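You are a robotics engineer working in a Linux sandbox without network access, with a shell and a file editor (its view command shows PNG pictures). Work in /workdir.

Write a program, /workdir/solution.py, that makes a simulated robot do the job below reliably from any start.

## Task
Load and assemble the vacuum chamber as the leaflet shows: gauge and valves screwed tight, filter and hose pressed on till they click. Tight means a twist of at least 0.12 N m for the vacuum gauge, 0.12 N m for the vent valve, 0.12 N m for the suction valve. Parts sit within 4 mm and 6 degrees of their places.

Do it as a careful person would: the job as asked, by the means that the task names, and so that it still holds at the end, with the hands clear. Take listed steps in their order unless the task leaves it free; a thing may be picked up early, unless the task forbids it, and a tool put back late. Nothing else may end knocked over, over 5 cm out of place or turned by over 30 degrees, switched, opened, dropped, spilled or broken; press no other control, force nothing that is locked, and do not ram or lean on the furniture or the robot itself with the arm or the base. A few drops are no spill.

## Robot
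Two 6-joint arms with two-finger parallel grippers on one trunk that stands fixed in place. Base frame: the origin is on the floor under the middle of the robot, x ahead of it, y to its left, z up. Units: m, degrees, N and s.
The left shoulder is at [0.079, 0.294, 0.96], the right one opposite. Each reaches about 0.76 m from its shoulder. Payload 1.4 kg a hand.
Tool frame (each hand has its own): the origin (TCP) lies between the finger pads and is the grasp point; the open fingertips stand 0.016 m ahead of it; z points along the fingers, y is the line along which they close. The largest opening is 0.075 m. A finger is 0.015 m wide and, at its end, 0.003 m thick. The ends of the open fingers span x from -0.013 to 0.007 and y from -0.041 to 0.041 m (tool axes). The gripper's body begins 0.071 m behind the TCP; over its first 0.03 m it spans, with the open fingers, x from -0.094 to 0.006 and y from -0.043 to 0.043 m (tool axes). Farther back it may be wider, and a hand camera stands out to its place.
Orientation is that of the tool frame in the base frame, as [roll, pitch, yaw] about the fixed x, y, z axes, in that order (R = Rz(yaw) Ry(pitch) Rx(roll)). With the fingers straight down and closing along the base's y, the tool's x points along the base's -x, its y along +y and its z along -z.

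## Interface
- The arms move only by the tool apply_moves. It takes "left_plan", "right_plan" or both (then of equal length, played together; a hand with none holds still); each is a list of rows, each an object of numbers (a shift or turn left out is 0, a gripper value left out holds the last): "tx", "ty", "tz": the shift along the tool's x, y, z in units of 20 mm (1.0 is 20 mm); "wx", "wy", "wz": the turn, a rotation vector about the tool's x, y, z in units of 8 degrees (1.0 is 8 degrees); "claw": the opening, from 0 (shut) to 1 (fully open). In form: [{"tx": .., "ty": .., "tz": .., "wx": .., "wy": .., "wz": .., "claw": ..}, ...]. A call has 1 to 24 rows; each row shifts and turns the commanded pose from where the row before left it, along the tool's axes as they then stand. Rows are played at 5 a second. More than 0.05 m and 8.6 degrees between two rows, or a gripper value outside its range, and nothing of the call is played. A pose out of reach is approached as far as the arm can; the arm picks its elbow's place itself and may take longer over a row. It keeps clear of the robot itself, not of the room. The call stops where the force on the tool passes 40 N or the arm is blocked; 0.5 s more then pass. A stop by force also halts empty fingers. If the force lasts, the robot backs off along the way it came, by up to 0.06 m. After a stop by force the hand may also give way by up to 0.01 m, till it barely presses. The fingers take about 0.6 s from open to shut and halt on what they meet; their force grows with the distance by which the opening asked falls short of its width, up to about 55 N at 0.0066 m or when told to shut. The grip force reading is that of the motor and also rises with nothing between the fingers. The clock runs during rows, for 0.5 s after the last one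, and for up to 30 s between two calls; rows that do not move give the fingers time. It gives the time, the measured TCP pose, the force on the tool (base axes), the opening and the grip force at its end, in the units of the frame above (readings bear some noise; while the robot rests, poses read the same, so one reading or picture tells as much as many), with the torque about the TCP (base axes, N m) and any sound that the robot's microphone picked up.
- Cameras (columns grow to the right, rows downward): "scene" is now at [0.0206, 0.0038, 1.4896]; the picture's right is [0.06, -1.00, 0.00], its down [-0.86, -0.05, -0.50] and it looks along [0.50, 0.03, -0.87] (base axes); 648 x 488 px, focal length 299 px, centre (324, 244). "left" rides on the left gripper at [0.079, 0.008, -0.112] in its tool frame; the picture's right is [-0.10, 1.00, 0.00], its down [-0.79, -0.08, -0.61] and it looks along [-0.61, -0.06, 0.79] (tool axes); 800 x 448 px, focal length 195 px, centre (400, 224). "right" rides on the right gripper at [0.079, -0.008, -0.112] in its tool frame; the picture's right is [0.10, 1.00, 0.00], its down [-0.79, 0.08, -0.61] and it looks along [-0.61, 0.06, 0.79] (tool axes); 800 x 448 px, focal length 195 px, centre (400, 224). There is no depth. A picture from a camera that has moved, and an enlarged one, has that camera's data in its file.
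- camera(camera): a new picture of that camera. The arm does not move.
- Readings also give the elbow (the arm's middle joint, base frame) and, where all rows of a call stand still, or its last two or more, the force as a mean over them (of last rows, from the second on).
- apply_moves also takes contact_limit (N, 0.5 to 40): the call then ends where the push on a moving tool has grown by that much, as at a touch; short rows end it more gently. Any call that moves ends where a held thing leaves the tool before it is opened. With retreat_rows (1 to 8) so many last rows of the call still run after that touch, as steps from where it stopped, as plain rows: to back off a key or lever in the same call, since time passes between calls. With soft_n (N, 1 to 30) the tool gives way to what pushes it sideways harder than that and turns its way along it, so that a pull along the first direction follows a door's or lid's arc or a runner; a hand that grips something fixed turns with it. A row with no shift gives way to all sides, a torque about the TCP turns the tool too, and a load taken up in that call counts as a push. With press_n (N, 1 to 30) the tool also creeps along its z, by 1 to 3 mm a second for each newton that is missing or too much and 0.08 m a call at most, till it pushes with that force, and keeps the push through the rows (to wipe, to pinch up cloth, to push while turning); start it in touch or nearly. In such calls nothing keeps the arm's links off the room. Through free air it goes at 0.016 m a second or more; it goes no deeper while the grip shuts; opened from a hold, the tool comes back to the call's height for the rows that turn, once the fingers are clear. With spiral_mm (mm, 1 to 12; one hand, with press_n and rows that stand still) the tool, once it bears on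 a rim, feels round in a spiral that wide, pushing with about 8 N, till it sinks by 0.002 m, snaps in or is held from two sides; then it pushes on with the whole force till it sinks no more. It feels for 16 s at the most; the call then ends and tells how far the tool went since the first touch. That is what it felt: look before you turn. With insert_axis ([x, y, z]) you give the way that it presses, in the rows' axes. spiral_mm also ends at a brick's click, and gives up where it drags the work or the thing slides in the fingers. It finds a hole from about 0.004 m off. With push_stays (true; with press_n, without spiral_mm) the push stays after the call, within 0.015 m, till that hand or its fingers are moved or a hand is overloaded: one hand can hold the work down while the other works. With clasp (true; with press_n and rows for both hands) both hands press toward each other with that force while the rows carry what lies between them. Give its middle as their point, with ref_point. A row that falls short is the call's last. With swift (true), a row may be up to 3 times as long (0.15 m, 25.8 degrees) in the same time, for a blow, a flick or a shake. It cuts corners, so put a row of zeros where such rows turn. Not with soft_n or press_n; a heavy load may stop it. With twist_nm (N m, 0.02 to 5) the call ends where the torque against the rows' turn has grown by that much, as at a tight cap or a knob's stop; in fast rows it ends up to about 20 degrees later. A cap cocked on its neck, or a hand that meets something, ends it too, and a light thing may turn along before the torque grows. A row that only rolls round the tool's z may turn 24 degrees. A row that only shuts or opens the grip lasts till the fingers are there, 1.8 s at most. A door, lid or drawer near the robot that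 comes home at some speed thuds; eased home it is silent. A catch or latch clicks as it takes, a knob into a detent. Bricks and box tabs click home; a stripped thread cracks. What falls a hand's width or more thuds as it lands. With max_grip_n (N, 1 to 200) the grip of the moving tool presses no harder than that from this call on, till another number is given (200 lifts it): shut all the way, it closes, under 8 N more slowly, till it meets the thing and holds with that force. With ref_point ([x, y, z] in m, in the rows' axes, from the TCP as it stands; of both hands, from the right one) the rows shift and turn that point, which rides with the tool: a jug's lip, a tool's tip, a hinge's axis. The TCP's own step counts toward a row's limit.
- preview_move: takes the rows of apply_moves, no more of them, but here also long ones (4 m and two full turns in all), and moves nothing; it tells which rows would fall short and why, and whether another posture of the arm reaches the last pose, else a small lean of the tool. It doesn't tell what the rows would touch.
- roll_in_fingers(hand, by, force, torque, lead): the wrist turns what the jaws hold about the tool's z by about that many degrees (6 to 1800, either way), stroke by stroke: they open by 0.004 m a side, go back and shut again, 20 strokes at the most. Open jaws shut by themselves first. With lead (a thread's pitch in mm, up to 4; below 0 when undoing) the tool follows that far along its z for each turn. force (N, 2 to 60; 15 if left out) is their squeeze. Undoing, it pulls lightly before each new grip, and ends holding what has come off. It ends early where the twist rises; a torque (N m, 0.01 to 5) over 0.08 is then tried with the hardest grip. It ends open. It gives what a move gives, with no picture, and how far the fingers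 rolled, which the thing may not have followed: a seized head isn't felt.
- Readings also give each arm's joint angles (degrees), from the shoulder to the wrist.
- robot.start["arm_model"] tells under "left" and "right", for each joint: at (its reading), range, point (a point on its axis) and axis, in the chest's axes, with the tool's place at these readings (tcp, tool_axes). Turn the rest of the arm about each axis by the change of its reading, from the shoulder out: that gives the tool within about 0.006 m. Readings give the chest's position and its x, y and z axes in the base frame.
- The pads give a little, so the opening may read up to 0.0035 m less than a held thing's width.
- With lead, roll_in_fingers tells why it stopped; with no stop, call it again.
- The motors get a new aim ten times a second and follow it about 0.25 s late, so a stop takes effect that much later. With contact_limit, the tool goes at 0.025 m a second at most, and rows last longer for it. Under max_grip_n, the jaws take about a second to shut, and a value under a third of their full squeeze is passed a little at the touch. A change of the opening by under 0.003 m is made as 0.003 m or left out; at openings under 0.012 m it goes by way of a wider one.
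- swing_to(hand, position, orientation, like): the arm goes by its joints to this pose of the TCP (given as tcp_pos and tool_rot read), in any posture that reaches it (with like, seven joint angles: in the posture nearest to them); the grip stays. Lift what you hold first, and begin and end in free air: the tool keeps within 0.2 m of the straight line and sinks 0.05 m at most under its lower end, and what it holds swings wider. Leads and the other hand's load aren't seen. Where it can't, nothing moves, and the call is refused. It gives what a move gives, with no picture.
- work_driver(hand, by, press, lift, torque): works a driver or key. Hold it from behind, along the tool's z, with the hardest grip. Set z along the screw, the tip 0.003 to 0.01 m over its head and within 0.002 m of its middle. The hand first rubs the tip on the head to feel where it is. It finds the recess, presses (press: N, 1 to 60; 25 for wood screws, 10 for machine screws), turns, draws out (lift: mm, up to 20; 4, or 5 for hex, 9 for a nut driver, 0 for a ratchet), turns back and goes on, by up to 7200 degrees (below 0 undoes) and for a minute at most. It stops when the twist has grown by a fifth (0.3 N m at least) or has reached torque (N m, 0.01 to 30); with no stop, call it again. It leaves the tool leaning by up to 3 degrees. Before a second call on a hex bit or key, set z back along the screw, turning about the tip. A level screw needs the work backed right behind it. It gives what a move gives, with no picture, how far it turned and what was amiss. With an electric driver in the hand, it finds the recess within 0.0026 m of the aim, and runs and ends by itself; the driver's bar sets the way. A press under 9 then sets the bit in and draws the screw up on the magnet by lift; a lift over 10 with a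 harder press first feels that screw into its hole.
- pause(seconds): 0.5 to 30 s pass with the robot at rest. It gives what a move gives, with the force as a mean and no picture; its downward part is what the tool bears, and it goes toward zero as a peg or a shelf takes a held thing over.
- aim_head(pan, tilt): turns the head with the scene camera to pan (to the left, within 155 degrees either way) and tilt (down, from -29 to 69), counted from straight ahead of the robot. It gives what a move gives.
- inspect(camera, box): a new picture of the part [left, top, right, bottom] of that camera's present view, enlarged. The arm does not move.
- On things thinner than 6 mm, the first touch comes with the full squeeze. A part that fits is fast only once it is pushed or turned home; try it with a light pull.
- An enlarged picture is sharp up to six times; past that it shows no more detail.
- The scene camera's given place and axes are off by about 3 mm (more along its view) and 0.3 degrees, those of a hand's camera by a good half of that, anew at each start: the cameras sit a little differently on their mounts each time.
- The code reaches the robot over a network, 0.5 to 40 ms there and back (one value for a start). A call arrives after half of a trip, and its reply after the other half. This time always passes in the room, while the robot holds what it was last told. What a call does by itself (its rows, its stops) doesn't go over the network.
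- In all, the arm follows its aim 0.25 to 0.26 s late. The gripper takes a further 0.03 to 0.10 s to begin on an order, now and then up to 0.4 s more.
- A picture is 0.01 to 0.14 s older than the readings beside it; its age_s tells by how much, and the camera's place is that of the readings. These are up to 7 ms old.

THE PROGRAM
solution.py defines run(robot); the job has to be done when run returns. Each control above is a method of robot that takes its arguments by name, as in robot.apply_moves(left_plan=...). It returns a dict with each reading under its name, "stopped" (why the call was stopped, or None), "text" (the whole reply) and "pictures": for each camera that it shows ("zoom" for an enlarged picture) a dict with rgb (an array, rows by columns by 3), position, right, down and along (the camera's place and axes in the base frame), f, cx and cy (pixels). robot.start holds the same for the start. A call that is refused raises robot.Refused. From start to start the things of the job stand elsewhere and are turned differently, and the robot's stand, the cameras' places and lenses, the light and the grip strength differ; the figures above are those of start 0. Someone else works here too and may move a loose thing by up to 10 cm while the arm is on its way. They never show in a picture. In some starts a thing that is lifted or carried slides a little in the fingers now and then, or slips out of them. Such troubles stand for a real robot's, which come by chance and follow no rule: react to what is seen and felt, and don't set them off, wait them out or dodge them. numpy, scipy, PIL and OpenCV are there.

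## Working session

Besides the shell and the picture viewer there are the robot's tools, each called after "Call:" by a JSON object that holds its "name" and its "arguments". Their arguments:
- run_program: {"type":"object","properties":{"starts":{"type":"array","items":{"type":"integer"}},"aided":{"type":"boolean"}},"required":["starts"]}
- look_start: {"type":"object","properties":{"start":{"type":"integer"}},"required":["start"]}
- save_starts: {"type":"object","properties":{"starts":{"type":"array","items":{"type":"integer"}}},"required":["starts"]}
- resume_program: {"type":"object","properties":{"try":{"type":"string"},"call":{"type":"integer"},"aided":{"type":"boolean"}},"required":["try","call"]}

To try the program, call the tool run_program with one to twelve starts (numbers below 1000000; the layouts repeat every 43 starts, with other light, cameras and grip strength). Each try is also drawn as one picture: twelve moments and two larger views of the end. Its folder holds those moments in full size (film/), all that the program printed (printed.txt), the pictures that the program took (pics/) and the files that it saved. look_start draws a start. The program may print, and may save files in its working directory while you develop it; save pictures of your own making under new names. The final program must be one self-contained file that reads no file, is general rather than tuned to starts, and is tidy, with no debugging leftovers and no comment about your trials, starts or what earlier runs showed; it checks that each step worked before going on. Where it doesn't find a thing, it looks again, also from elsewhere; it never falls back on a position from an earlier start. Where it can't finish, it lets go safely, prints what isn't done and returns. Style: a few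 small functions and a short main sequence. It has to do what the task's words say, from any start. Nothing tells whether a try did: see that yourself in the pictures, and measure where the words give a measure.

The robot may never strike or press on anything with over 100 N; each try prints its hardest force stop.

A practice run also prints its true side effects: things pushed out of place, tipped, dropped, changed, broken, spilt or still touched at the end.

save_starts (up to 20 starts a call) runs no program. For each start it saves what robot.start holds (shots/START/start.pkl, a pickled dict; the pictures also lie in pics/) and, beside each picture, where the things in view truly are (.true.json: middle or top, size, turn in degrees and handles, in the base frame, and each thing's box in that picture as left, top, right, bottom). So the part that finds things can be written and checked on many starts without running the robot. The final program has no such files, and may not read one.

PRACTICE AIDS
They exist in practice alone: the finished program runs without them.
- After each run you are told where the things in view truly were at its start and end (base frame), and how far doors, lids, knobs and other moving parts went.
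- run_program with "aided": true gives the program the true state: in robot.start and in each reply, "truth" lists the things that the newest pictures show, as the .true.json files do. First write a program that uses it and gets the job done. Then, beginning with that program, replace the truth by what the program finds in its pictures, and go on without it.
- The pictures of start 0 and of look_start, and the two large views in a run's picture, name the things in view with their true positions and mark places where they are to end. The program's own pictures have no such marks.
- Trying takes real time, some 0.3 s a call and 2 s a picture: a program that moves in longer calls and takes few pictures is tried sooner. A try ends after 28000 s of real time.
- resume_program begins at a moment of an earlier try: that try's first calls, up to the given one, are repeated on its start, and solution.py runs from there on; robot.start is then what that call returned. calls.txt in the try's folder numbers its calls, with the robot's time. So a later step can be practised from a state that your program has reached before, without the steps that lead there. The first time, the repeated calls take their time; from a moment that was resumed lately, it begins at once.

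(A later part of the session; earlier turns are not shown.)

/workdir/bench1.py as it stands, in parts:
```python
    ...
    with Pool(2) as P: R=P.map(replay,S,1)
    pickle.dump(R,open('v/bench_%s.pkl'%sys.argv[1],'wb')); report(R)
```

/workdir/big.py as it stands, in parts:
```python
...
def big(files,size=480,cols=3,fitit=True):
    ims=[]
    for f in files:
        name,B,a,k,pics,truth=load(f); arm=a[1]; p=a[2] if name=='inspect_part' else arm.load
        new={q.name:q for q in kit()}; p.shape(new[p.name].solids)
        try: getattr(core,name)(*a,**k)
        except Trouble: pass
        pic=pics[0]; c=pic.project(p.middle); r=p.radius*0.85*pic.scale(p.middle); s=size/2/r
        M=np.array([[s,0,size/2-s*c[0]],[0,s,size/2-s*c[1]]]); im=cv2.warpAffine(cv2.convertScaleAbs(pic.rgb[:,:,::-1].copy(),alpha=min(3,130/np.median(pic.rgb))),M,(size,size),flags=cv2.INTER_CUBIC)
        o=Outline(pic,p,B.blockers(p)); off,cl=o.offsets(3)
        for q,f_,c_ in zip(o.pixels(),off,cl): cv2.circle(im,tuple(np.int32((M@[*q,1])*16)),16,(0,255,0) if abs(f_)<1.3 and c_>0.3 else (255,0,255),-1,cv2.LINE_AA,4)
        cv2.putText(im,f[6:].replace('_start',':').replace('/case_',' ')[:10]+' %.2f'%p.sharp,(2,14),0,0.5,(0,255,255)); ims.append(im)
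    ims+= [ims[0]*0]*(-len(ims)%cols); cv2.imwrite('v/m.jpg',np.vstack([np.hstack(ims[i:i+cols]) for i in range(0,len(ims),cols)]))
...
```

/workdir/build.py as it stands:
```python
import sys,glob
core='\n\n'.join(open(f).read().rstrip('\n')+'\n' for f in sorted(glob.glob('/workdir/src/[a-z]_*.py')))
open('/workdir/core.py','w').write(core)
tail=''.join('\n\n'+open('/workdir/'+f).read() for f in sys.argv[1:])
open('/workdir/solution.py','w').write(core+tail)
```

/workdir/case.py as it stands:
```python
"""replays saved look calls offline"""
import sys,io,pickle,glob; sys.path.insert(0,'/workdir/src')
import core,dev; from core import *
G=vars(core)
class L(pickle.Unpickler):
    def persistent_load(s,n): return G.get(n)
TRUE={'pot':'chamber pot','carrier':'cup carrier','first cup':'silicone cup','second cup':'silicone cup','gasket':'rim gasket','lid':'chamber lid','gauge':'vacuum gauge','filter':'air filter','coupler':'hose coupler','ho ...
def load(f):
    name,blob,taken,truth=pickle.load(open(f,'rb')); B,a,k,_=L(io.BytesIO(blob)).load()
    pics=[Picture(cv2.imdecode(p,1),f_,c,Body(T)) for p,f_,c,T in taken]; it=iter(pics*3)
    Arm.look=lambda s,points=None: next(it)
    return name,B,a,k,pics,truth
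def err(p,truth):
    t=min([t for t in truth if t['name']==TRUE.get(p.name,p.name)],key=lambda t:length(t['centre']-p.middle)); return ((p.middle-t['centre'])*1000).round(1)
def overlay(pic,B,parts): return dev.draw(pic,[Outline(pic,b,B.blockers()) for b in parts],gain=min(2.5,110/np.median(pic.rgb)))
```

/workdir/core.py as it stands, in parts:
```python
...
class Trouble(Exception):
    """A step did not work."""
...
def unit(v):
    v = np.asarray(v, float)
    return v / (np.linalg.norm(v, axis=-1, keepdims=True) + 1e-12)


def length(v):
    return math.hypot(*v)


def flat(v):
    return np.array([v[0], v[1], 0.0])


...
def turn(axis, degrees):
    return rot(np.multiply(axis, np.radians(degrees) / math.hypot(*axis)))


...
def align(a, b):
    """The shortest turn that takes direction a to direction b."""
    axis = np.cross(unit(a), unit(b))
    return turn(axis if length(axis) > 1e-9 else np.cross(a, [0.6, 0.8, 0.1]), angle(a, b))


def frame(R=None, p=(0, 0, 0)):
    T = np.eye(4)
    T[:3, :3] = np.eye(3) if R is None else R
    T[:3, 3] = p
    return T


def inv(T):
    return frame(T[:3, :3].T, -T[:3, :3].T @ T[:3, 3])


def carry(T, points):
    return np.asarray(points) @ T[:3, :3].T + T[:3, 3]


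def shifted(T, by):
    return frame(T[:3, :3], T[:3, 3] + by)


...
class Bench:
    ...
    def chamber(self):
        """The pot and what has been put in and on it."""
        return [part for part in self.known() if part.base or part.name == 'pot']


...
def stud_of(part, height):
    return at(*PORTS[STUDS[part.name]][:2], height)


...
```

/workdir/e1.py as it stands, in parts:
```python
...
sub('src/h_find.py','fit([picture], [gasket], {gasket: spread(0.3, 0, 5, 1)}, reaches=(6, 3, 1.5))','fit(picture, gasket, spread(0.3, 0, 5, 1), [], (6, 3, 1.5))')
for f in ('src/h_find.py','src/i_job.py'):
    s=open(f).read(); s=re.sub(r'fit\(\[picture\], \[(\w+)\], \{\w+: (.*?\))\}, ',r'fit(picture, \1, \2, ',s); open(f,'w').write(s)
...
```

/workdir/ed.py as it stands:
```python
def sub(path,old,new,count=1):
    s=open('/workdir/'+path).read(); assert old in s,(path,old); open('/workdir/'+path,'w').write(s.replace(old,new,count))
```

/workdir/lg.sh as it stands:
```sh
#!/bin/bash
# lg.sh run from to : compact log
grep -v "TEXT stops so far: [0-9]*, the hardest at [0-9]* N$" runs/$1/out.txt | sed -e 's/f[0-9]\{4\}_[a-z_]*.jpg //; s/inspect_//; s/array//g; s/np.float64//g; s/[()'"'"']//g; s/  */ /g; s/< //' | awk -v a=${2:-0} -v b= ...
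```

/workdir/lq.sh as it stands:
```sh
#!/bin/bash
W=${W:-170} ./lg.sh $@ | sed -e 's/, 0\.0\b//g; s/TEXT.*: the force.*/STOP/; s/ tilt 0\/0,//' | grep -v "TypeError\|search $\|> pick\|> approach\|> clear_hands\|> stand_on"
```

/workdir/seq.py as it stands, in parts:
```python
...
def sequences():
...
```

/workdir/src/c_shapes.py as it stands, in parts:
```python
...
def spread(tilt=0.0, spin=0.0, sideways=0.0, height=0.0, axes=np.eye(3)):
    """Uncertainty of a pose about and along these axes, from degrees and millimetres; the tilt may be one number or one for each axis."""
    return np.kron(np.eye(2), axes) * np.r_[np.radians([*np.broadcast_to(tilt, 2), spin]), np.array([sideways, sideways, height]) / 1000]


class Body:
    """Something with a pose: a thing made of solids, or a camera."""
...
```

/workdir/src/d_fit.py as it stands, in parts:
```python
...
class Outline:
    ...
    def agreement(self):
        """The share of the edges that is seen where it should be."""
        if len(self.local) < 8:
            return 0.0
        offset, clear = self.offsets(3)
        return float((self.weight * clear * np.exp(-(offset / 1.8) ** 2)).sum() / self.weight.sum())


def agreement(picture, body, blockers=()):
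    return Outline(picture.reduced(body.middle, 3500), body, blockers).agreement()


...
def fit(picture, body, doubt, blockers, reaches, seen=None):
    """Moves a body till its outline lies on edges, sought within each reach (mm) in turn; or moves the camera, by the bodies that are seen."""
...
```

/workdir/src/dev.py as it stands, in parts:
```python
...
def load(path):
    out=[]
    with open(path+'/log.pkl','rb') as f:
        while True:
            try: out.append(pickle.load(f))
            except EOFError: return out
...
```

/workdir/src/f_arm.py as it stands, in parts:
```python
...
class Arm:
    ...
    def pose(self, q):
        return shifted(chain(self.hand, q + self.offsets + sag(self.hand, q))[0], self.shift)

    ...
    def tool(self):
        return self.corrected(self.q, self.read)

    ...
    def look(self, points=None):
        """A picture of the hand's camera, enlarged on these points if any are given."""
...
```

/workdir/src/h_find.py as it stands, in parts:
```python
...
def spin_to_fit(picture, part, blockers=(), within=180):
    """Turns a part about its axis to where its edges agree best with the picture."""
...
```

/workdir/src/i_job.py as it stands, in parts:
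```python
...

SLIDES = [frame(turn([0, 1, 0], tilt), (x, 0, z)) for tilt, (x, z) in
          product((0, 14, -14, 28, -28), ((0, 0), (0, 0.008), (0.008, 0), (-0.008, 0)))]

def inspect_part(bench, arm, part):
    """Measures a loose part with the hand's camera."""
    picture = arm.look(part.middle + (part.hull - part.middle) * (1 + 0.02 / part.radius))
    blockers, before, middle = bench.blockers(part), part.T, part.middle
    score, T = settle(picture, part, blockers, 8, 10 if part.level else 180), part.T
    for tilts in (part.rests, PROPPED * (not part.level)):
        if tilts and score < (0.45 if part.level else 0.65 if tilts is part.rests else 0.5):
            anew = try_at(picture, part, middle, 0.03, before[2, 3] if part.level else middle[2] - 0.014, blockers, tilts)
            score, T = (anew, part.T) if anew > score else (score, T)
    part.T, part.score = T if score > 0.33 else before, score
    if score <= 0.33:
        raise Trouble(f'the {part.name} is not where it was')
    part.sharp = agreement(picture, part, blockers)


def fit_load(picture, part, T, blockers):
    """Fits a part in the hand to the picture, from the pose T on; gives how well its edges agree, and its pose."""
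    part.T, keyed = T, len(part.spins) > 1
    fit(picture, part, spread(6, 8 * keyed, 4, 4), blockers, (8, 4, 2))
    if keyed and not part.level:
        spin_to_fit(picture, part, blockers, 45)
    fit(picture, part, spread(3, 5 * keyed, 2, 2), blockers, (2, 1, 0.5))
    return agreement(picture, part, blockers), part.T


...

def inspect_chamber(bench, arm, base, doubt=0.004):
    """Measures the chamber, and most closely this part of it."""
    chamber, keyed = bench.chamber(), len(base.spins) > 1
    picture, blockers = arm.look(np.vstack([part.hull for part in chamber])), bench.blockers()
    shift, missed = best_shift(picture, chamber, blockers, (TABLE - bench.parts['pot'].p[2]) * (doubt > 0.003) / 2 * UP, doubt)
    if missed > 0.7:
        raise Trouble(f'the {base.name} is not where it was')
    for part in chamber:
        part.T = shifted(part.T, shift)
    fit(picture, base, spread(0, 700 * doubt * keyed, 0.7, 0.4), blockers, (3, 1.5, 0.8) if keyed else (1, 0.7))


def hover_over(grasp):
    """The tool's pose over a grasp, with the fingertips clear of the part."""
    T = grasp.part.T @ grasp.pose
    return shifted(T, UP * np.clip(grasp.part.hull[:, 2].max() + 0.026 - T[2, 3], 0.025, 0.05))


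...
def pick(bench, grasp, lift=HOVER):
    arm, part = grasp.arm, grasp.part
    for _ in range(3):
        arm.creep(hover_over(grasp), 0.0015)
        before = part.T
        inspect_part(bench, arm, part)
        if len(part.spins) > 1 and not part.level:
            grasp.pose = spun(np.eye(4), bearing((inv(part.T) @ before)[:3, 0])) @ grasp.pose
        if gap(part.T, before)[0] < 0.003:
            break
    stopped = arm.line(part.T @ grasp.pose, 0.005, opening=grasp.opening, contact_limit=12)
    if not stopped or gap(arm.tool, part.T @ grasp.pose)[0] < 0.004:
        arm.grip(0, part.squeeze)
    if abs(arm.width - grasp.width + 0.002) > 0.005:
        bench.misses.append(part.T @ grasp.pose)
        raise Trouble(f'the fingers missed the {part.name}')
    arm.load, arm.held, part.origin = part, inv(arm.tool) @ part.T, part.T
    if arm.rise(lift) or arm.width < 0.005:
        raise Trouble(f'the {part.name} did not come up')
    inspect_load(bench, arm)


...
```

```bash
cd /workdir && cat > e2.py <<'EOF'
from ed import sub
s=open('src/i_job.py').read()
a=s.index('def fit_load'); b=s.index('def inspect_chamber')
s=s[:a]+'''def squared(held):
    """The pose in the hand of a small part, as the flat pads set it: across or along their line of closing."""
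    axis = held[:3, 2]
    return frame(align(axis, axis * ([1, 0, 1] if abs(axis[1]) < 0.7 else [0, 1, 0]))) @ held


def take_up(arm, part, held):
    arm.load, arm.held, part.origin = part, held if part.level else squared(held), part.T


def fit_load(picture, arm, slide, tipping, reaches, blockers):
    """Fits the part in the hand to the picture, from this slide on; gives how well its edges agree, and its pose."""
    part, keyed = arm.load, len(arm.load.spins) > 1
    part.T = arm.tool @ slide @ arm.held
    across = unit(np.cross(arm.tool[:3, 1] + 0.01 * arm.tool[:3, 0], part.axis))
    doubt = spread(tipping if part.level else (SQ, tipping), 6 * keyed, 3, 3, np.c_[across, np.cross(part.axis, across), part.axis])
    fit(picture, part, doubt, blockers, reaches)
    if keyed and not part.level and reaches[0] > 2:
        spin_to_fit(picture, part, blockers, 45)
    fit(picture, part, doubt, blockers, (1, 0.5))
    return agreement(picture, part, blockers), part.T


import os
SQ, TIP0, GAIN, GAIN2, ENOUGH = map(float, os.environ.get('PAR', '0.1 0.1 1.05 1.12 0.9').split())


def inspect_load(bench, arm):
    """Measures how the part lies in the fingers: as before or, if that fits clearly better, slid or even tipped."""
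    part, best = arm.load, (0, None)
    part.T = arm.tool @ arm.held
    picture, blockers = arm.look(part.middle + (part.hull - part.middle) * (1 + 0.006 / part.radius)), bench.blockers(part)
    trials = [(np.eye(4), TIP0, (1.5,), 1), (np.eye(4), TIP0, (5, 2.5), GAIN), (np.eye(4), 5, (3, 1.5), GAIN2)] * (not part.level)
    trials += [(slide, 5 if part.level or slide[0, 0] < 1 else TIP0, (8, 4, 2), GAIN2) for slide in SLIDES]
    for k, (slide, tipping, reaches, margin) in enumerate(trials):
        sharp, T = fit_load(picture, arm, slide, tipping, reaches, blockers)
        best = (sharp, T) if sharp > best[0] * margin else best
        if best[0] > max((ENOUGH if k < 2 and not part.level else 0.85) * part.sharp, 0.35):
            break
    part.sharp, part.T = best if best[0] > 0.3 else (0, arm.tool @ arm.held)
    if not part.sharp:
        raise Trouble(f'the {part.name} has slid in the fingers')
    arm.held = inv(arm.tool) @ part.T


'''+s[b:]
s=s.replace("    arm.load, arm.held, part.origin = part, inv(arm.tool) @ part.T, part.T\n","    take_up(arm, part, inv(arm.tool) @ part.T)\n")
open('src/i_job.py','w').write(s)
EOF
python e2.py && python build.py && time SHAPE=1 python bench1.py a valve filter
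```

```text
filter    -90 n 14 tilt err 0.5/1.6 >3.5: 0 rel med [-1.1 -0.7 -1.3] p90 dev [1.  1.9 3. ] lat p90 2.1
filter    -55 n 37 tilt err 0.5/1.0 >3.5: 0 rel med [-0.5  0.1 -2.8] p90 dev [1.1 1.1 1.9] lat p90 1.6
suction   -90 n 11 tilt err 0.6/0.9 >3.5: 0 rel med [-0.4  0.6 -1.3] p90 dev [2.3 1.4 1.8] lat p90 2.1
suction   -55 n 72 tilt err 0.6/1.7 >3.5: 0 rel med [ 0.2  0.1 -1.5] p90 dev [1.8 1.4 2.1] lat p90 1.8
suction   -15 n 10 tilt err 0.4/1.3 >3.5: 0 rel med [ 1.8  0.1 -2.7] p90 dev [2.  0.5 1.8] lat p90 2.7
suction    35 n  4 tilt err 0.7/1.7 >3.5: 0 rel med [ 1.8  2.7 -0.2] p90 dev [0.9 0.3 0.5] lat p90 3.3
vent val  -90 n 50 tilt err 0.4/1.0 >3.5: 0 rel med [-0.5 -0.  -1.9] p90 dev [0.9 1.1 1.5] lat p90 1.5
vent val  -55 n 54 tilt err 0.5/1.3 >3.5: 2 rel med [-0.2  0.  -2. ] p90 dev [1.4 1.3 1.7] lat p90 1.8
not ok ['32:14 0832', '32:14 0884', '34:13 0622', '34:13 0655', '34:13 0657', '34:13 0686', '34:20 0360', '34:20 0445', '35:1 0663_', '35:1 0706_', '35:15 0237', '35:26 0505', '35:26 0551', '35:26 0750', '35:6 0816_', '35:6 0821_', '35:6 0826_', '35:6 0832_', '35:6 0837_', '35:6 0842_', '35:6 0848_', '35:6 0853_', '35:6 0857_', '35:6 0866_', '35:6 0871_', '35:6 0879_', '35:6 0882_', '35:6 0886_', '35:6 0894_', '35:6 0905_', '35:6 0910_', '35:6 0915_', '35:6 0920_', '35:6 0923_', '35:6 0927_', '35:64 0632'] cpu 0.14
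real	2m15.461s
user	4m18.538s
sys	0m1.376s
```

```bash
cd /workdir && cat > b2.py <<'EOF'
from seq import *
R=pickle.load(open('v/bench_%s.pkl'%sys.argv[1],'rb'))
tag=lambda r:r['f'][6:].replace('_start',':').replace('/case_',' ')[:10]
for s in R:
    if any(not r['ok'] or abs(r['tilt']-r['true'])>3.5 or (r['rel'] is not None and np.abs(r['rel']-[0,0,-2]).max()>3) for r in s):
        print(tag(s[0]),s[0]['name'][:4],' | '.join('%s%s %.2f %.0f/%.0f %s'%('' if r['ok'] else '!',tag(r)[-4:].strip('_'),r['sharp'],r['tilt'],r['true'],'' if r['rel'] is None else r['rel'].round().astype(int)) for r in s[:9]))
EOF
python b2.py a | cut -c1-330
```

```text
32:14 0829 filt 0829 0.61 3/17  | !0832 0.56 11/13 
32:14 0882 filt 0882 0.45 4/19  | !0884 0.60 2/15 
32:20 0336 vent 0336 0.34 61/41 
32:25 0418 suct 0418 0.70 1/1  | 0420 0.71 1/1 [ 3  0 -1] | 0425 0.66 1/1 [ 2  0 -1] | 0428 0.67 2/2 [ 2  0 -1] | 0433 0.67 1/0 [ 4  1 -2]
34:13 0593 vent 0593 0.69 13/13  | 0595 0.73 1/1  | 0603 0.70 2/0  | 0611 0.70 1/1  | 0617 0.72 2/0 [-10   5   2] | !0622 0.60 1/1 
34:13 0655 vent !0655 0.00 22/5  | !0657 0.30 7/22 
34:13 0684 vent 0684 0.68 7/6  | !0686 0.76 1/1 
34:20 0267 suct 0267 0.67 90/90  | 0270 0.75 1/2 [1 0 0] | 0274 0.74 2/1 [0 0 1] | 0278 0.73 1/1 [0 1 0] | 0283 0.77 2/0 [ 1 -1  2] | 0287 0.70 3/3  | 0295 0.62 1/2  | 0303 0.65 11/10  | 0311 0.63 13/11 
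34:20 0353 vent 0353 0.57 70/79  | 0355 0.51 1/9  | !0360 0.49 9/4 
34:20 0431 vent 0431 0.48 60/72  | 0433 0.43 11/6  | 0437 0.46 13/1  | 0440 0.45 13/1  | !0445 0.43 14/2 
34:3 0540_ vent 540 0.66 97/91  | 542 0.63 94/89 
35:1 0661_ vent 661 0.73 91/90  | !663 0.72 2/1 
35:1 0704_ vent 704 0.72 91/91  | !706 0.75 1/1 
35:15 0213 suct 0213 0.45 90/92  | 0215 0.42 0/2 [2 3 0] | 0223 0.43 3/3 [ 2  2 -1] | 0227 0.44 1/1 [2 3 0] | 0232 0.45 1/0 [1 3 0] | !0237 0.45 4/3 
35:26 0385 suct 0385 0.77 90/90  | 0388 0.69 1/1 [ 5 -1  5] | 0396 0.63 2/1 [5 0 3] | 0400 0.66 2/2 [3 1 1] | 0405 0.66 2/2 [4 1 1]
35:26 0437 vent 0437 0.72 89/91  | 0440 0.62 1/2 [ 2  1 -2] | 0445 0.65 0/1 [ 0  1 -4] | 0448 0.61 1/1 [ 1  0 -3] | 0453 0.65 14/0 [-5  0 -2] | 0458 0.63 2/13  | 0463 0.65 6/10  | 0467 0.65 6/10  | 0472 0.67 7/8 
35:26 0549 vent 0549 0.65 2/1  | !0551 0.64 2/2 
35:26 0748 vent 0748 0.62 4/6  | !0750 0.59 4/6 
35:6 0273_ suct 273 0.73 92/91  | 277 0.73 1/0 [-1  1  0] | 282 0.70 0/1 [-1  2 -1] | 286 0.70 0/1 [0 2 0] | 291 0.67 1/0 [2 1 3]
35:6 0779_ filt 779 0.61 93/92  | 781 0.68 22/20 [ 1  0 -5] | 788 0.63 24/22 [ 0  1 -5] | 791 0.71 25/23 [ 1  1 -5] | 794 0.61 26/25 [ 0  1 -5] | 798 0.64 28/26 [ 1  0 -5] | 804 0.76 31/30 [ 1  0 -4] | 809 0.75 29/27 [ 2  0 -5] | 812 0.71 32/30 [ 2  0 -7]
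35:64 0630 suct 0630 0.66 13/13  | !0632 0.68 2/2 
```

```bash
cd /workdir && ls runs/035_start26 | grep "f03[89]\|f040" ; cat mont.py | head -20; W=200 ./lq.sh 035_start26 380 410; python mont.py runs/035_start26/f0389_base_lid.jpg runs/035_start26/f0388_load_suction_valve.jpg runs/035_start15/f0216_base_lid.jpg runs/035_start15/f0215_load_suction_valve.jpg
```

```text
f0381_part_suction_valve.jpg
f0385_load_suction_valve.jpg
f0388_load_suction_valve.jpg
f0389_base_lid.jpg
f0396_load_suction_valve.jpg
f0397_base_lid.jpg
f0400_load_suction_valve.jpg
f0401_base_lid.jpg
f0405_load_suction_valve.jpg
f0406_base_lid.jpg
import sys, cv2, numpy as np
def mont(files, out, cols=2, scale=1.0):
    ims=[cv2.imread(f) if isinstance(f,str) else f for f in files]
    ims=[cv2.resize(i,None,fx=scale,fy=scale,interpolation=cv2.INTER_CUBIC if scale>1 else cv2.INTER_AREA) if scale!=1 else i for i in ims]
    h=max(i.shape[0] for i in ims); w=max(i.shape[1] for i in ims)
    rows=(len(ims)+cols-1)//cols
    M=np.zeros((rows*h,cols*w,3),np.uint8)
    for k,i in enumerate(ims):
        M[(k//cols)*h:(k//cols)*h+i.shape[0],(k%cols)*w:(k%cols)*w+i.shape[1]]=i
    cv2.imwrite(out,M)
if __name__=='__main__':
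    mont(sys.argv[4:],sys.argv[1],int(sys.argv[2]),float(sys.argv[3]))
[381 744s] part right suction valve [0.64], [-2.1 0.2 5.5] tilt 91/91
[385 750s] load right [0.63], [-2.3 -0.1 5.1] tilt 92/90, w 25.8
[385 750s] > line_up right lid
[388 758s] load right [0.69], [-0.7 2.6 9. ] tilt 0/1, w 25.8
[389 758s] chamber right lid [0.29, 0.68], [ 2.3 -0.8 22. ] yaw -92.8/-92.0, rel [-55.6 -29.8 48.4]
[396 780s] load right [0.67], [-1.4 3.3 7.3] tilt 1/1, w 25.8
[397 780s] chamber right lid [0.31, 0.62], [ 1.5 1.1 23.6] yaw -92.8/-92.0, rel [-47.6 -27.5 30.1]
[400 787s] load right [0.69], [-0.9 1.7 6.7] tilt 0/2, w 25.8
[401 787s] chamber right lid [0.39, 0.59], [ 1.4 1.2 25.2] yaw -92.6/-92.0, rel [-48.9 -27.6 32.9]
[405 791s] load right [0.68], [-0.1 3.3 7.5] tilt 1/2, w 25.8
[406 791s] chamber right lid [0.39, 0.76], [ 2.3 2.2 25.7] yaw -92.2/-92.0, rel [-48.5 -27.4 28.2]
[409 795s] > tighten suction valve lid
[409 795s] best_stroke suction valve right [426. -16. 883.] pitch 5 yaw 153, 180Traceback (most recent call last):
  File "/workdir/mont.py", line 12, in <module>
    mont(sys.argv[4:],sys.argv[1],int(sys.argv[2]),float(sys.argv[3]))
                                  ~~~^^^^^^^^^^^^^
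ValueError: invalid literal for int() with base 10: 'runs/035_start26/f0388_load_suction_valve.jpg'
```

```bash
cd /workdir && python mont.py v/m.jpg 2 1 runs/035_start26/f0389_base_lid.jpg runs/035_start26/f0388_load_suction_valve.jpg runs/035_start15/f0216_base_lid.jpg runs/035_start15/f0215_load_suction_valve.jpg
```

```text
(no output)
```

View /workdir/v/m.jpg

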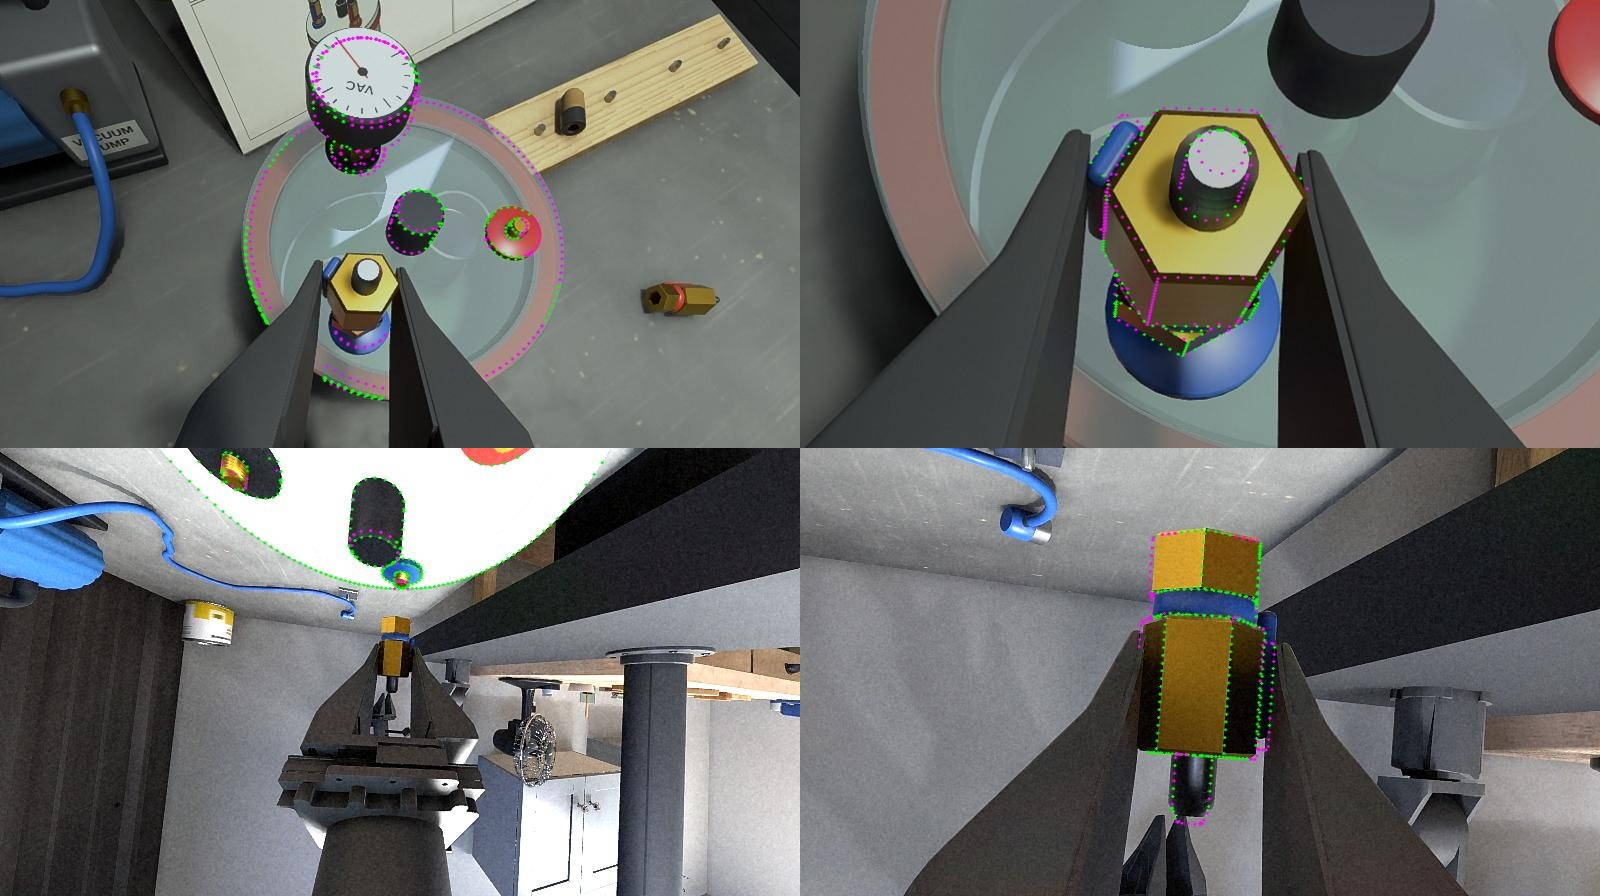

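```bash
cd /workdir && cat > e3.py <<'EOF'
from ed import sub
sub('src/i_job.py','''def hover_over(grasp):''','''PORT = list(map(float, os.environ.get('PORT', '1.5 1.5 0.35').split()))


def inspect_port(bench, arm, lid):
    """Measures the lid once more, right where the fitting in the hand is to go."""
    stud = stud_of(arm.load, 0)[:3, 3]
    port = Body(lid.T, [solid for solid in lid.solids if length(flat(solid.corners.mean(0) - stud)) < 0.02])
    picture, blockers = arm.look(np.vstack([port.hull, arm.load.hull])), bench.blockers(*bench.chamber())
    fit(picture, port, spread(0, 0, PORT[0], PORT[1]), blockers, (4, 2, 1, 0.5))
    shift = (port.p - lid.p) * (agreement(picture, port, blockers) > PORT[2])
    for part in bench.chamber():
        part.T = shifted(part.T, shift)


def hover_over(grasp):''')
EOF
python e3.py && python build.py && time SHAPE=1 python bench1.py b valve filter gauge coupler
```

```text
coupler   -90 n 31 tilt err 0.5/1.1 >3.5: 0 rel med [-0.8  6.9 -0.8] p90 dev [4.1 1.2 1.7] lat p90 8.5
coupler   -55 n  9 tilt err 3.7/5.6 >3.5: 5 rel med [ 1.2  3.9 -2.5] p90 dev [1.1 1.2 2.3] lat p90 5.0
coupler    35 n  4 tilt err 1.0/1.5 >3.5: 0 rel med [ 5.6 -5.6  0.1] p90 dev [1.6 1.8 1.1] lat p90 9.3
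filter    -90 n 14 tilt err 0.5/1.6 >3.5: 0 rel med [-0.3  0.  -1.3] p90 dev [0.8 0.9 3.1] lat p90 1.2
filter    -55 n 37 tilt err 0.5/1.0 >3.5: 0 rel med [-0.7  0.2 -3. ] p90 dev [0.7 1.  2.3] lat p90 1.5
gauge     -90 n 17 tilt err 0.7/0.9 >3.5: 0 rel med [-0.3  0.1 -1.1] p90 dev [0.7 0.9 1.5] lat p90 1.2
gauge     -55 n 19 tilt err 0.9/2.5 >3.5: 0 rel med [-0.2  0.1 -0.9] p90 dev [0.5 0.9 1.3] lat p90 0.9
gauge     -15 n 42 tilt err 0.4/0.6 >3.5: 0 rel med [ 0.5 -0.2 -0.4] p90 dev [1.1 0.6 0.9] lat p90 1.2
gauge      35 n  7 tilt err 0.5/0.9 >3.5: 0 rel med [ 1.3 -1.1 -0.3] p90 dev [1.1 0.9 0.8] lat p90 2.5
suction   -90 n 11 tilt err 0.6/0.9 >3.5: 0 rel med [-0.2  0.3 -1.1] p90 dev [1.4 1.1 2.1] lat p90 1.9
suction   -55 n 72 tilt err 0.6/1.7 >3.5: 0 rel med [ 0.2  0.1 -1.6] p90 dev [1.  1.  1.8] lat p90 1.3
suction   -15 n 10 tilt err 0.4/1.3 >3.5: 0 rel med [ 1.6  0.2 -1.7] p90 dev [2.  0.5 1.5] lat p90 2.7
suction    35 n  4 tilt err 0.7/1.7 >3.5: 0 rel med [ 1.9  2.6 -0.2] p90 dev [1.1 0.5 0.2] lat p90 3.6
vent val  -90 n 50 tilt err 0.4/1.0 >3.5: 0 rel med [-0.3  0.2 -1.4] p90 dev [1.1 0.8 1.5] lat p90 1.5
vent val  -55 n 54 tilt err 0.5/1.3 >3.5: 2 rel med [-0.3  0.3 -1.7] p90 dev [1.2 1.2 1.3] lat p90 1.7
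not ok ['32:14 0832', '32:14 0884', '34:13 0622', '34:13 0655', '34:13 0657', '34:13 0686', '34:20 0360', '34:20 0388', '34:20 0445', '34:20 0473', '34:3 0774_', '34:3 0807_', '34:3 0840_', '34:3 0871_', '34:3 0902_', '34:3 0933_', '34:3 0964_', '35:1 0631_', '35:1 0663_', '35:1 0706_', '35:15 0237', '35:2 0739_', '35:2 0777_', '35:26 0505', '35:26 0551', '35:26 0750', '35:6 0816_', '35:6 0821_', '35:6 0826_', '35:6 0832_', '35:6 0837_', '35:6 0842_', '35:6 0848_', '35:6 0853_', '35:6 0857_', '35:6 0866_', '35:6 0871_', '35:6 0879_', '35:6 0882_', '35:6 0886_', '35:6 0894_', '35:6 0905_', '35:6 0910_', '35:6 0915_', '35:6 0920_', '35:6 0923_', '35:6 0927_', '35:64 0632'] cpu 0.20
real	3m54.059s
user	7m32.853s
sys	0m1.990s
```

```bash
cd /workdir && cat > b3.py <<'EOF'
from seq import *
R=pickle.load(open('v/bench_%s.pkl'%sys.argv[1],'rb')); S={s[0]['f']:s for s in sequences()}
rows={}
for s in R:
    q=S[s[0]['f']]; h=q[0]['held']; piv=q[0]['pivot']*[0,0,1]
    if not s[0]['ok'] or s[0]['sharp']<0.55: continue
    H=[inv(e['tool'])@r['T'] for e,r in zip(q,s)]
    D=[(carry(x,piv)-carry(h,piv))*1000 for x in H[:4]]
    v=s[0]['view']; key=(s[0]['name'],'top-on' if v<40 else 'side' if v<115 else 'foot-on')
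    ax=h[:3,2]; side=np.array([0,1,0]); third=np.cross(side,ax)
    rows.setdefault(key,[]).append([D[0]@ax,D[0]@third,D[0][1],D[min(1,len(D)-1)]@ax,carry(H[0],piv)[1]*1000])
for k,v in sorted(rows.items()):
    v=np.array(v); print(k,len(v),'median',np.median(v,0).round(1),'sd',(1.48*np.median(np.abs(v-np.median(v,0)),0)).round(1),'max',np.abs(v).max(0).round(1))
EOF
python b3.py b
```

```text
('coupler', 'side') 6 median [ 0.2 -0.  -0.3  0.3 -0.5] sd [2.1 0.2 3.3 2.1 0.6] max [3.  0.8 4.7 2.9 1.3]
('coupler', 'top-on') 20 median [-0.1 -0.1 -0.  -0.1 -0.4] sd [0.9 0.2 0.8 0.6 0.4] max [1.5 3.9 3.  3.2 1.1]
('filter', 'foot-on') 5 median [0.7 0.4 0.2 0.8 0.5] sd [0.8 0.7 0.4 1.1 0.9] max [1.7 1.6 2.5 2.6 1.8]
('filter', 'side') 2 median [-0.1 -1.1 -0.7 -0.2 -0.1] sd [1.3 0.  0.8 1.1 0.2] max [1.  1.1 1.2 0.9 0.2]
('filter', 'top-on') 9 median [-0.7 -0.  -0.4 -0.7  0.1] sd [2.1 0.3 0.9 1.  0.2] max [3.7 1.9 8.  3.  0.5]
('gauge', 'foot-on') 3 median [-0.6  0.5 -0.4 -0.5 -0.6] sd [0.2 1.1 0.5 0.3 0.3] max [0.8 1.4 0.7 0.7 1. ]
('gauge', 'side') 17 median [-0.2  0.1 -0.1 -0.1 -0.1] sd [0.4 0.3 0.7 0.3 0.4] max [1.2 1.  1.8 1.3 1.2]
('gauge', 'top-on') 12 median [-0.5  0.  -0.4 -0.6 -0.4] sd [0.4 0.5 0.6 0.5 0.2] max [1.3 1.  3.8 4.1 1.2]
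('suction valve', 'foot-on') 5 median [-0.1  0.9 -0.1  0.3 -0.4] sd [0.5 0.9 3.3 0.1 1.2] max [2.  4.5 6.6 0.8 3.7]
('suction valve', 'side') 12 median [-0.1 -0.  -0.  -0.1  0.2] sd [1.4 0.4 1.4 1.3 1.2] max [2.4 1.6 3.4 2.4 2.5]
('suction valve', 'top-on') 21 median [ 0.1  0.7  0.4 -0.3  1.2] sd [0.8 0.5 1.1 0.7 0.5] max [2.2 1.1 3.5 1.5 2.8]
('vent valve', 'foot-on') 5 median [ 1.1  0.3 -1.5  1.8 -1.6] sd [0.6 0.4 0.9 1.3 0.5] max [2.5 0.6 2.1 3.6 1.9]
('vent valve', 'side') 4 median [ 0.8 -1.4 -0.5  0.9 -1.6] sd [0.5 1.1 0.5 0.7 1.5] max [2.  2.7 1.1 1.5 3. ]
('vent valve', 'top-on') 22 median [-1.3  0.2  0.2 -1.8  0.9] sd [0.7 0.4 1.7 1.  1. ] max [4.8 6.5 2.9 5.9 2.5]
```

```bash
cd /workdir && cat > e4.py <<'EOF'
from ed import sub
s=open('src/i_job.py').read()
a=s.index('import os\nSQ'); b=s.index('def inspect_chamber')
s=s[:a]+'''import os
SQ, FIRST, GAIN, GAIN2, ENOUGH = map(float, os.environ.get('PAR', '0.1 1 1.03 1.15 0.85').split())
SLIDES = [frame(turn([0, 1, 0], tilt), (x, 0, z)) for tilt, (x, z) in product((0, 14, -14, 28, -28), ((0, 0), (0, 0.008), (0.008, 0), (-0.008, 0)))]
GUESSES = [(SLIDES[0], False, (1.5,)), (SLIDES[0], False, (6, 3)), (SLIDES[0], True, (3, 1.5)), *((slide, k > 3, (8, 4, 2)) for k, slide in enumerate(SLIDES) if k)]


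def inspect_load(bench, arm):
    """Measures how the part lies in the fingers: as before or, if that fits clearly better, slid or even tipped."""
    part, best = arm.load, (0, None)
    part.T = arm.tool @ arm.held
    picture, blockers = arm.look(part.middle + (part.hull - part.middle) * (1 + 0.006 / part.radius)), bench.blockers(part)
    for k, (slide, tipped, reaches) in enumerate(GUESSES):
        sharp, T = fit_load(picture, arm, slide, 5 if tipped or part.level else 0.1, reaches, blockers)
        best = (sharp, T) if sharp > best[0] * (GAIN2 if tipped else GAIN) else best
        if k >= FIRST and best[0] > max(ENOUGH * part.sharp, 0.35):
            break
    part.sharp, part.T = best if best[0] > 0.3 else (0, arm.tool @ arm.held)
    if not part.sharp:
        raise Trouble(f'the {part.name} has slid in the fingers')
    arm.held = inv(arm.tool) @ part.T


'''+s[b:]
a=s.index('SLIDES = '); b=s.index('def inspect_part'); s=s[:a].rstrip('\n')+'\n\n'+s[b:]
open('src/i_job.py','w').write(s)
EOF
python e4.py && python build.py && sed -i "s/^    print('not ok'.*/    print('not ok',sum(not r['ok'] for r in rows),'tilt>3.5',[r['f'][6:].replace('_start',':').replace('\/case_',' ')[:10] for r in rows if r['ok'] and abs(r['tilt']-r['true'])>3.5],'cpu %.2f'%np.mean([r['cpu'] for r in rows]))/" bench1.py && SHAPE=1 PAR='0.1 1 1.03 1.15 0.85' python bench1.py c valve filter coupler && SHAPE=1 PAR='0.1 2 1.03 1.15 0.85' python bench1.py d valve filter coupler
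```

```text
coupler   -90 n 31 tilt err 0.5/1.1 >3.5: 0 rel med [-0.8  6.9 -0.8] p90 dev [4.1 1.2 1.7] lat p90 8.5
coupler   -55 n  9 tilt err 3.7/5.6 >3.5: 5 rel med [ 1.2  3.9 -2.5] p90 dev [1.1 1.2 2.3] lat p90 5.0
coupler    35 n  4 tilt err 2.2/2.8 >3.5: 0 rel med [ 7.5 -7.3 -0.3] p90 dev [2.4 0.8 0.7] lat p90 10.9
filter    -90 n 14 tilt err 0.5/1.6 >3.5: 0 rel med [-0.3  0.  -1.3] p90 dev [0.8 0.9 3.1] lat p90 1.2
filter    -55 n 37 tilt err 0.5/1.3 >3.5: 0 rel med [-0.7  0.2 -3.3] p90 dev [0.7 1.  2.6] lat p90 1.5
suction   -90 n 11 tilt err 0.6/0.9 >3.5: 0 rel med [-0.2  0.3 -1.1] p90 dev [1.4 1.1 2.1] lat p90 1.9
suction   -55 n 72 tilt err 0.6/1.7 >3.5: 0 rel med [ 0.2  0.1 -1.6] p90 dev [1.  1.  1.8] lat p90 1.3
suction   -15 n 10 tilt err 0.4/1.3 >3.5: 0 rel med [ 1.6  0.2 -1.7] p90 dev [2.  0.5 1.5] lat p90 2.7
suction    35 n  4 tilt err 0.7/1.6 >3.5: 0 rel med [ 2.3 -0.7 -0.2] p90 dev [0.9 0.4 0.2] lat p90 3.3
vent val  -90 n 50 tilt err 0.4/1.0 >3.5: 0 rel med [-0.3  0.2 -1.4] p90 dev [1.1 0.8 1.5] lat p90 1.5
vent val  -55 n 54 tilt err 0.5/1.3 >3.5: 2 rel med [-0.3  0.3 -1.7] p90 dev [1.2 1.2 1.3] lat p90 1.7
not ok 43 tilt>3.5 ['32:14 0829', '32:14 0882', '32:20 0336', '34:13 0593', '34:13 0595', '34:13 0603', '34:13 0611', '34:13 0617', '34:20 0353', '34:20 0355', '34:20 0431', '34:20 0433', '34:20 0437', '34:20 0440', '34:3 0540_', '34:3 0542_', '34:3 0736_', '34:3 0739_', '34:3 0743_', '34:3 0754_', '34:3 0765_', '34:3 0770_', '34:5 0759_', '35:26 0453', '35:26 0458', '35:26 0463', '35:26 0467', '35:26 0477', '35:26 0481', '35:26 0484', '35:26 0487', '35:26 0492', '35:64 0630'] cpu 0.23
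coupler   -90 n 31 tilt err 0.5/1.1 >3.5: 0 rel med [-0.8  6.9 -0.8] p90 dev [4.1 1.2 1.7] lat p90 8.5
coupler   -55 n  9 tilt err 3.7/5.6 >3.5: 5 rel med [ 1.2  3.9 -2.5] p90 dev [1.1 1.2 2.3] lat p90 5.0
coupler    35 n  4 tilt err 1.1/1.4 >3.5: 0 rel med [ 7.7  3.  -0.5] p90 dev [2.  0.7 0.8] lat p90 8.7
filter    -90 n 14 tilt err 0.5/1.6 >3.5: 0 rel med [-0.3  0.  -1.3] p90 dev [0.8 0.9 3.1] lat p90 1.2
filter    -55 n 37 tilt err 0.5/1.3 >3.5: 0 rel med [-0.7  0.2 -3.3] p90 dev [0.7 1.  2.6] lat p90 1.5
suction   -90 n 11 tilt err 0.6/0.9 >3.5: 0 rel med [-0.2  0.3 -1.1] p90 dev [1.4 1.1 2.1] lat p90 1.9
suction   -55 n 72 tilt err 0.6/1.7 >3.5: 0 rel med [ 0.2  0.1 -1.6] p90 dev [1.  1.  1.8] lat p90 1.3
suction   -15 n 10 tilt err 0.4/1.3 >3.5: 0 rel med [ 1.6  0.2 -1.7] p90 dev [2.  0.5 1.5] lat p90 2.7
suction    35 n  4 tilt err 0.7/1.6 >3.5: 0 rel med [ 2.3 -0.7 -0.2] p90 dev [0.9 0.4 0.2] lat p90 3.3
vent val  -90 n 50 tilt err 0.4/1.0 >3.5: 0 rel med [-0.3  0.2 -1.4] p90 dev [1.1 0.8 1.5] lat p90 1.5
vent val  -55 n 54 tilt err 0.5/1.3 >3.5: 2 rel med [-0.3  0.3 -1.7] p90 dev [1.2 1.2 1.3] lat p90 1.7
not ok 43 tilt>3.5 ['32:14 0829', '32:14 0882', '32:20 0336', '34:20 0353', '34:20 0355', '34:20 0431', '34:20 0433', '34:20 0437', '34:20 0440', '34:3 0540_', '34:3 0542_', '34:3 0736_', '34:3 0739_', '34:3 0743_', '34:3 0754_', '34:3 0765_', '34:3 0770_', '34:5 0759_', '35:26 0453', '35:26 0458', '35:26 0463', '35:26 0467', '35:26 0477', '35:26 0481', '35:26 0484', '35:26 0487', '35:26 0492'] cpu 0.34
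```

```bash
cd /workdir && sed -i "s/'0.1 1 1.03 1.15 0.85'/'0.1 2 1.03 1.15 0.85'/" src/i_job.py && python - <<'EOF'
from ed import sub
sub('src/i_job.py',"held if part.level else squared(held), part.T\n","held if part.level else squared(held), part.T\n    part.sharp = part.sharp if part.level else 1\n")
EOF
python build.py && SHAPE=1 python bench1.py e valve filter coupler; python big.py 32:14:829 34:20:353 34:20:433 34:3:739 35:26:453 35:26:463
```

```text
coupler   -90 n 31 tilt err 0.5/1.1 >3.5: 0 rel med [-0.8  6.9 -0.8] p90 dev [4.1 1.2 1.7] lat p90 8.5
coupler   -55 n  9 tilt err 3.7/5.6 >3.5: 5 rel med [ 1.2  3.9 -2.5] p90 dev [1.1 1.2 2.3] lat p90 5.0
coupler    35 n  4 tilt err 1.1/1.4 >3.5: 0 rel med [ 7.7  3.  -0.5] p90 dev [2.  0.7 0.8] lat p90 8.7
filter    -90 n 14 tilt err 0.5/1.6 >3.5: 0 rel med [-0.3  0.  -1.3] p90 dev [0.8 0.9 3.1] lat p90 1.2
filter    -55 n 37 tilt err 0.5/1.3 >3.5: 0 rel med [-0.7  0.2 -3.3] p90 dev [0.7 1.  2.6] lat p90 1.5
suction   -90 n 11 tilt err 0.6/0.9 >3.5: 0 rel med [-0.2  0.3 -1.1] p90 dev [1.4 1.1 2.1] lat p90 1.9
suction   -55 n 72 tilt err 0.6/1.7 >3.5: 0 rel med [ 0.2  0.1 -1.6] p90 dev [1.  1.  1.8] lat p90 1.3
suction   -15 n 10 tilt err 0.4/1.3 >3.5: 0 rel med [ 1.6  0.2 -1.7] p90 dev [2.  0.5 1.5] lat p90 2.7
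suction    35 n  4 tilt err 0.7/1.6 >3.5: 0 rel med [ 2.3 -0.7 -0.2] p90 dev [0.9 0.4 0.2] lat p90 3.3
vent val  -90 n 50 tilt err 0.4/1.0 >3.5: 0 rel med [-0.3  0.2 -1.4] p90 dev [1.1 0.8 1.5] lat p90 1.5
vent val  -55 n 54 tilt err 0.5/1.3 >3.5: 2 rel med [-0.3  0.3 -1.7] p90 dev [1.2 1.2 1.3] lat p90 1.7
not ok 43 tilt>3.5 ['32:14 0829', '32:14 0882', '32:20 0336', '34:20 0431', '34:20 0433', '34:20 0437', '34:20 0440', '34:3 0540_', '34:3 0542_', '34:3 0736_', '34:3 0739_', '34:3 0743_', '34:3 0754_', '34:3 0765_', '34:3 0770_', '34:5 0759_', '35:26 0453', '35:26 0458', '35:26 0463', '35:26 0467', '35:26 0477', '35:26 0481', '35:26 0484', '35:26 0487', '35:26 0492'] cpu 0.64Traceback (most recent call last):
  File "/workdir/big.py", line 15, in <module>
    if __name__=='__main__': big([glob.glob('runs/0%s_start%s/case_%04d_*'%(*x.split(':')[:2],int(x.split(':')[2])))[0] for x in sys.argv[1:]])
                             ~~~^^^^^^^^^^^^^^^^^^^^^^^^^^^^^^^^^^^^^^^^^^^^^^^^^^^^^^^^^^^^^^^^^^^^^^^^^^^^^^^^^^^^^^^^^^^^^^^^^^^^^^^^^^^^^^^
  File "/workdir/big.py", line 7, in big
    try: getattr(core,name)(*a,**k)
         ~~~~~~~~~~~~~~~~~~^^^^^^^^
  File "/workdir/core.py", line 1479, in inspect_load
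    if k >= FIRST and best[0] > max(ENOUGH * part.sharp, 0.35):
                                             ^^^^^^^^^^
AttributeError: 'Part' object has no attribute 'sharp'. Did you mean: 'shape'?
```

View /workdir/v/m.jpg

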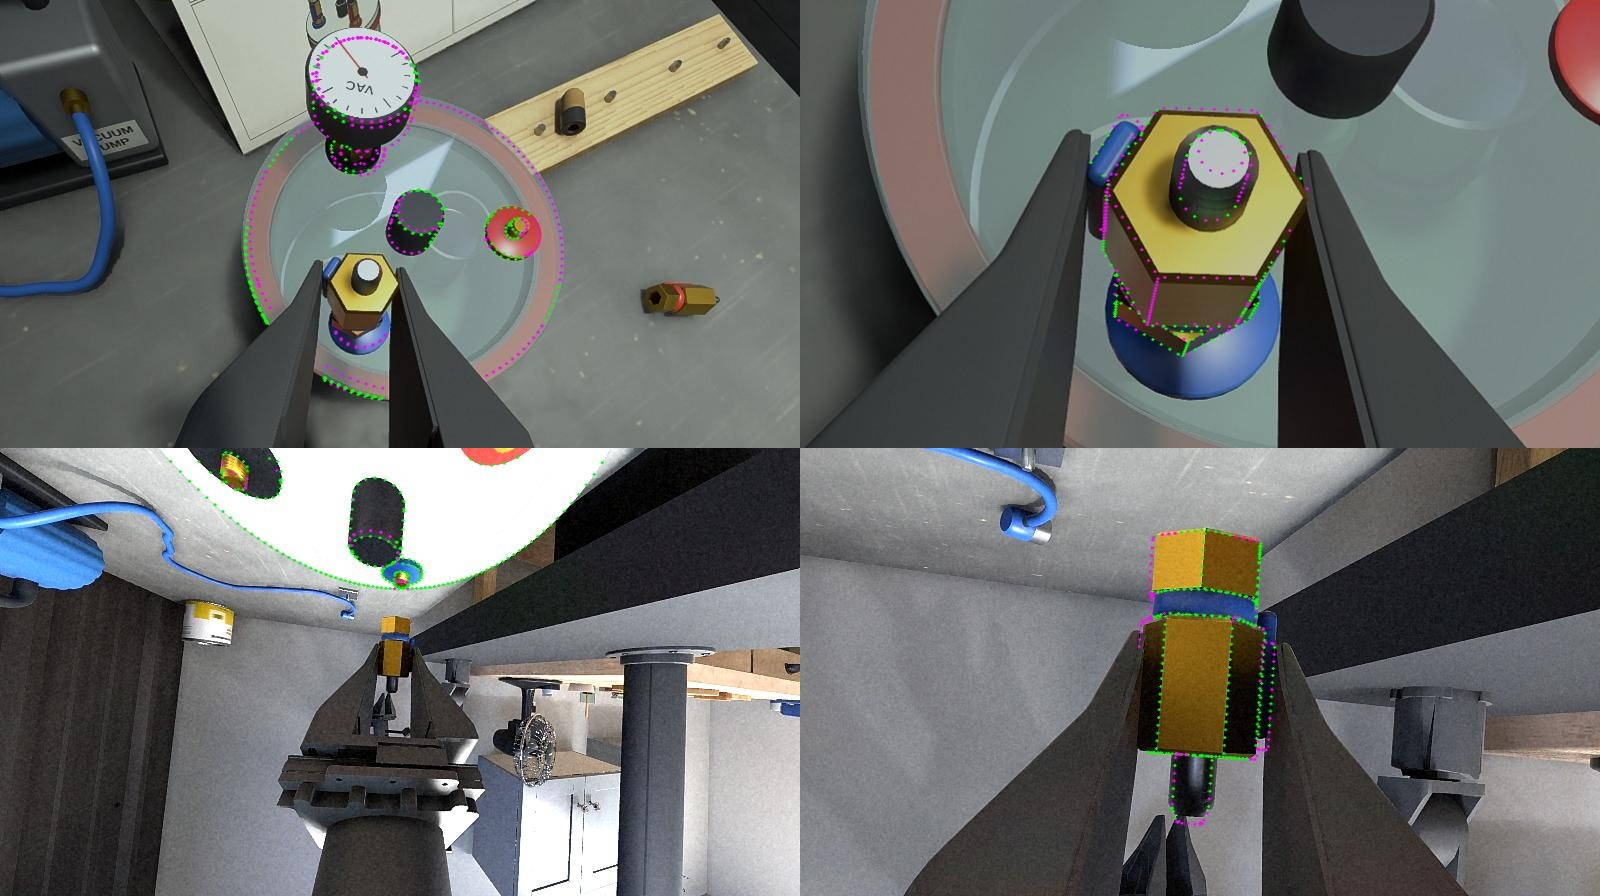

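```bash
cd /workdir && sed -i 's/p.shape(new\[p.name\].solids)$/p.shape(new[p.name].solids); p.sharp=1/' big.py && python big.py 32:14:829 34:20:433 34:3:739 35:26:448 35:26:453 35:26:463; W=200 ./lq.sh 035_start26 425 470
```

```text
[427 811s] search suction valve 0.53 [-2.7 -3.9 5.3] tilt 91/92
[427 811s] survey pump ? leaf 9 pot 0 hold 6 suct 4 vent 4 filt 5 coup 10
[427 811s] STATE 427 vent valve
[430 841s] part right vent valve [0.72], [-4.8 -5.6 -2.1] tilt 89/91
[430 841s] approach vent valve right [ 305. -274. 754.] pitch 39 yaw 57 cost 2.0 open 48 hold [-2.5 4.7 34.5] -> right [ 414. -116. 886.] pitch -50 yaw 147
[433 850s] part right vent valve [0.73], [-4. -5.4 -1.8] tilt 89/91
[437 856s] load right [0.71], [-3.6 -4.5 -1.6] tilt 90/91, w 25.8
[437 856s] > line_up right lid
[440 862s] load right [0.64], [-2.5 1.9 8.8] tilt 1/2, w 25.8
[441 862s] chamber right lid [0.63], [-0.2 2. 26.9] yaw -91.4/-92.0, rel [ 49. -33.7 48.3]
[445 874s] load right [0.68], [-1.5 0.6 8. ] tilt 0/1, w 25.8
[446 874s] chamber right lid [0.68], [-0.9 0.9 28.5] yaw -91.6/-92.0, rel [ 47.7 -26.6 30.9]
[448 878s] load right [0.64], [-1.7 1.9 8.9] tilt 0/1, w 25.8
[449 878s] chamber right lid [0.67], [-1. 1.2 28.6] yaw -91.6/-92.0, rel [ 48.8 -27.6 33.7]
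[453 883s] load right [0.66], [1.9 1.1 9.2] tilt 12/0, w 25.8
[454 883s] chamber right lid [0.58], [ 0. 5.4 27.9] yaw -91.5/-91.0, rel [ 58. -23.6 24.1]
[456 887s] > line_up right lid
[458 889s] load right [0.61], [ 2. -2.5 7.3] tilt 5/13, w 25.8
[459 889s] chamber right lid [0.52], [ 3.7 -0.9 23.8] tilt 0/2, yaw -92.6/-93.0, rel [ 39.9 -33.4 46.2]
[463 900s] load right [0.63], [ 1.1 -1.9 4.7] tilt 0/10, w 25.8
[464 900s] chamber right lid [0.59], [ 1.6 0.1 23.9] tilt 0/2, yaw -92.7/-93.0, rel [ 50.1 -26.5 29.2]
[467 907s] load right [0.64], [ 1. -1.4 4.2] tilt 0/10, w 25.8
[468 907s] chamber right lid [0.58], [ 1.7 0.7 24. ] tilt 0/2, yaw -92.8/-93.0, rel [ 49. -27.7 31.6]
```

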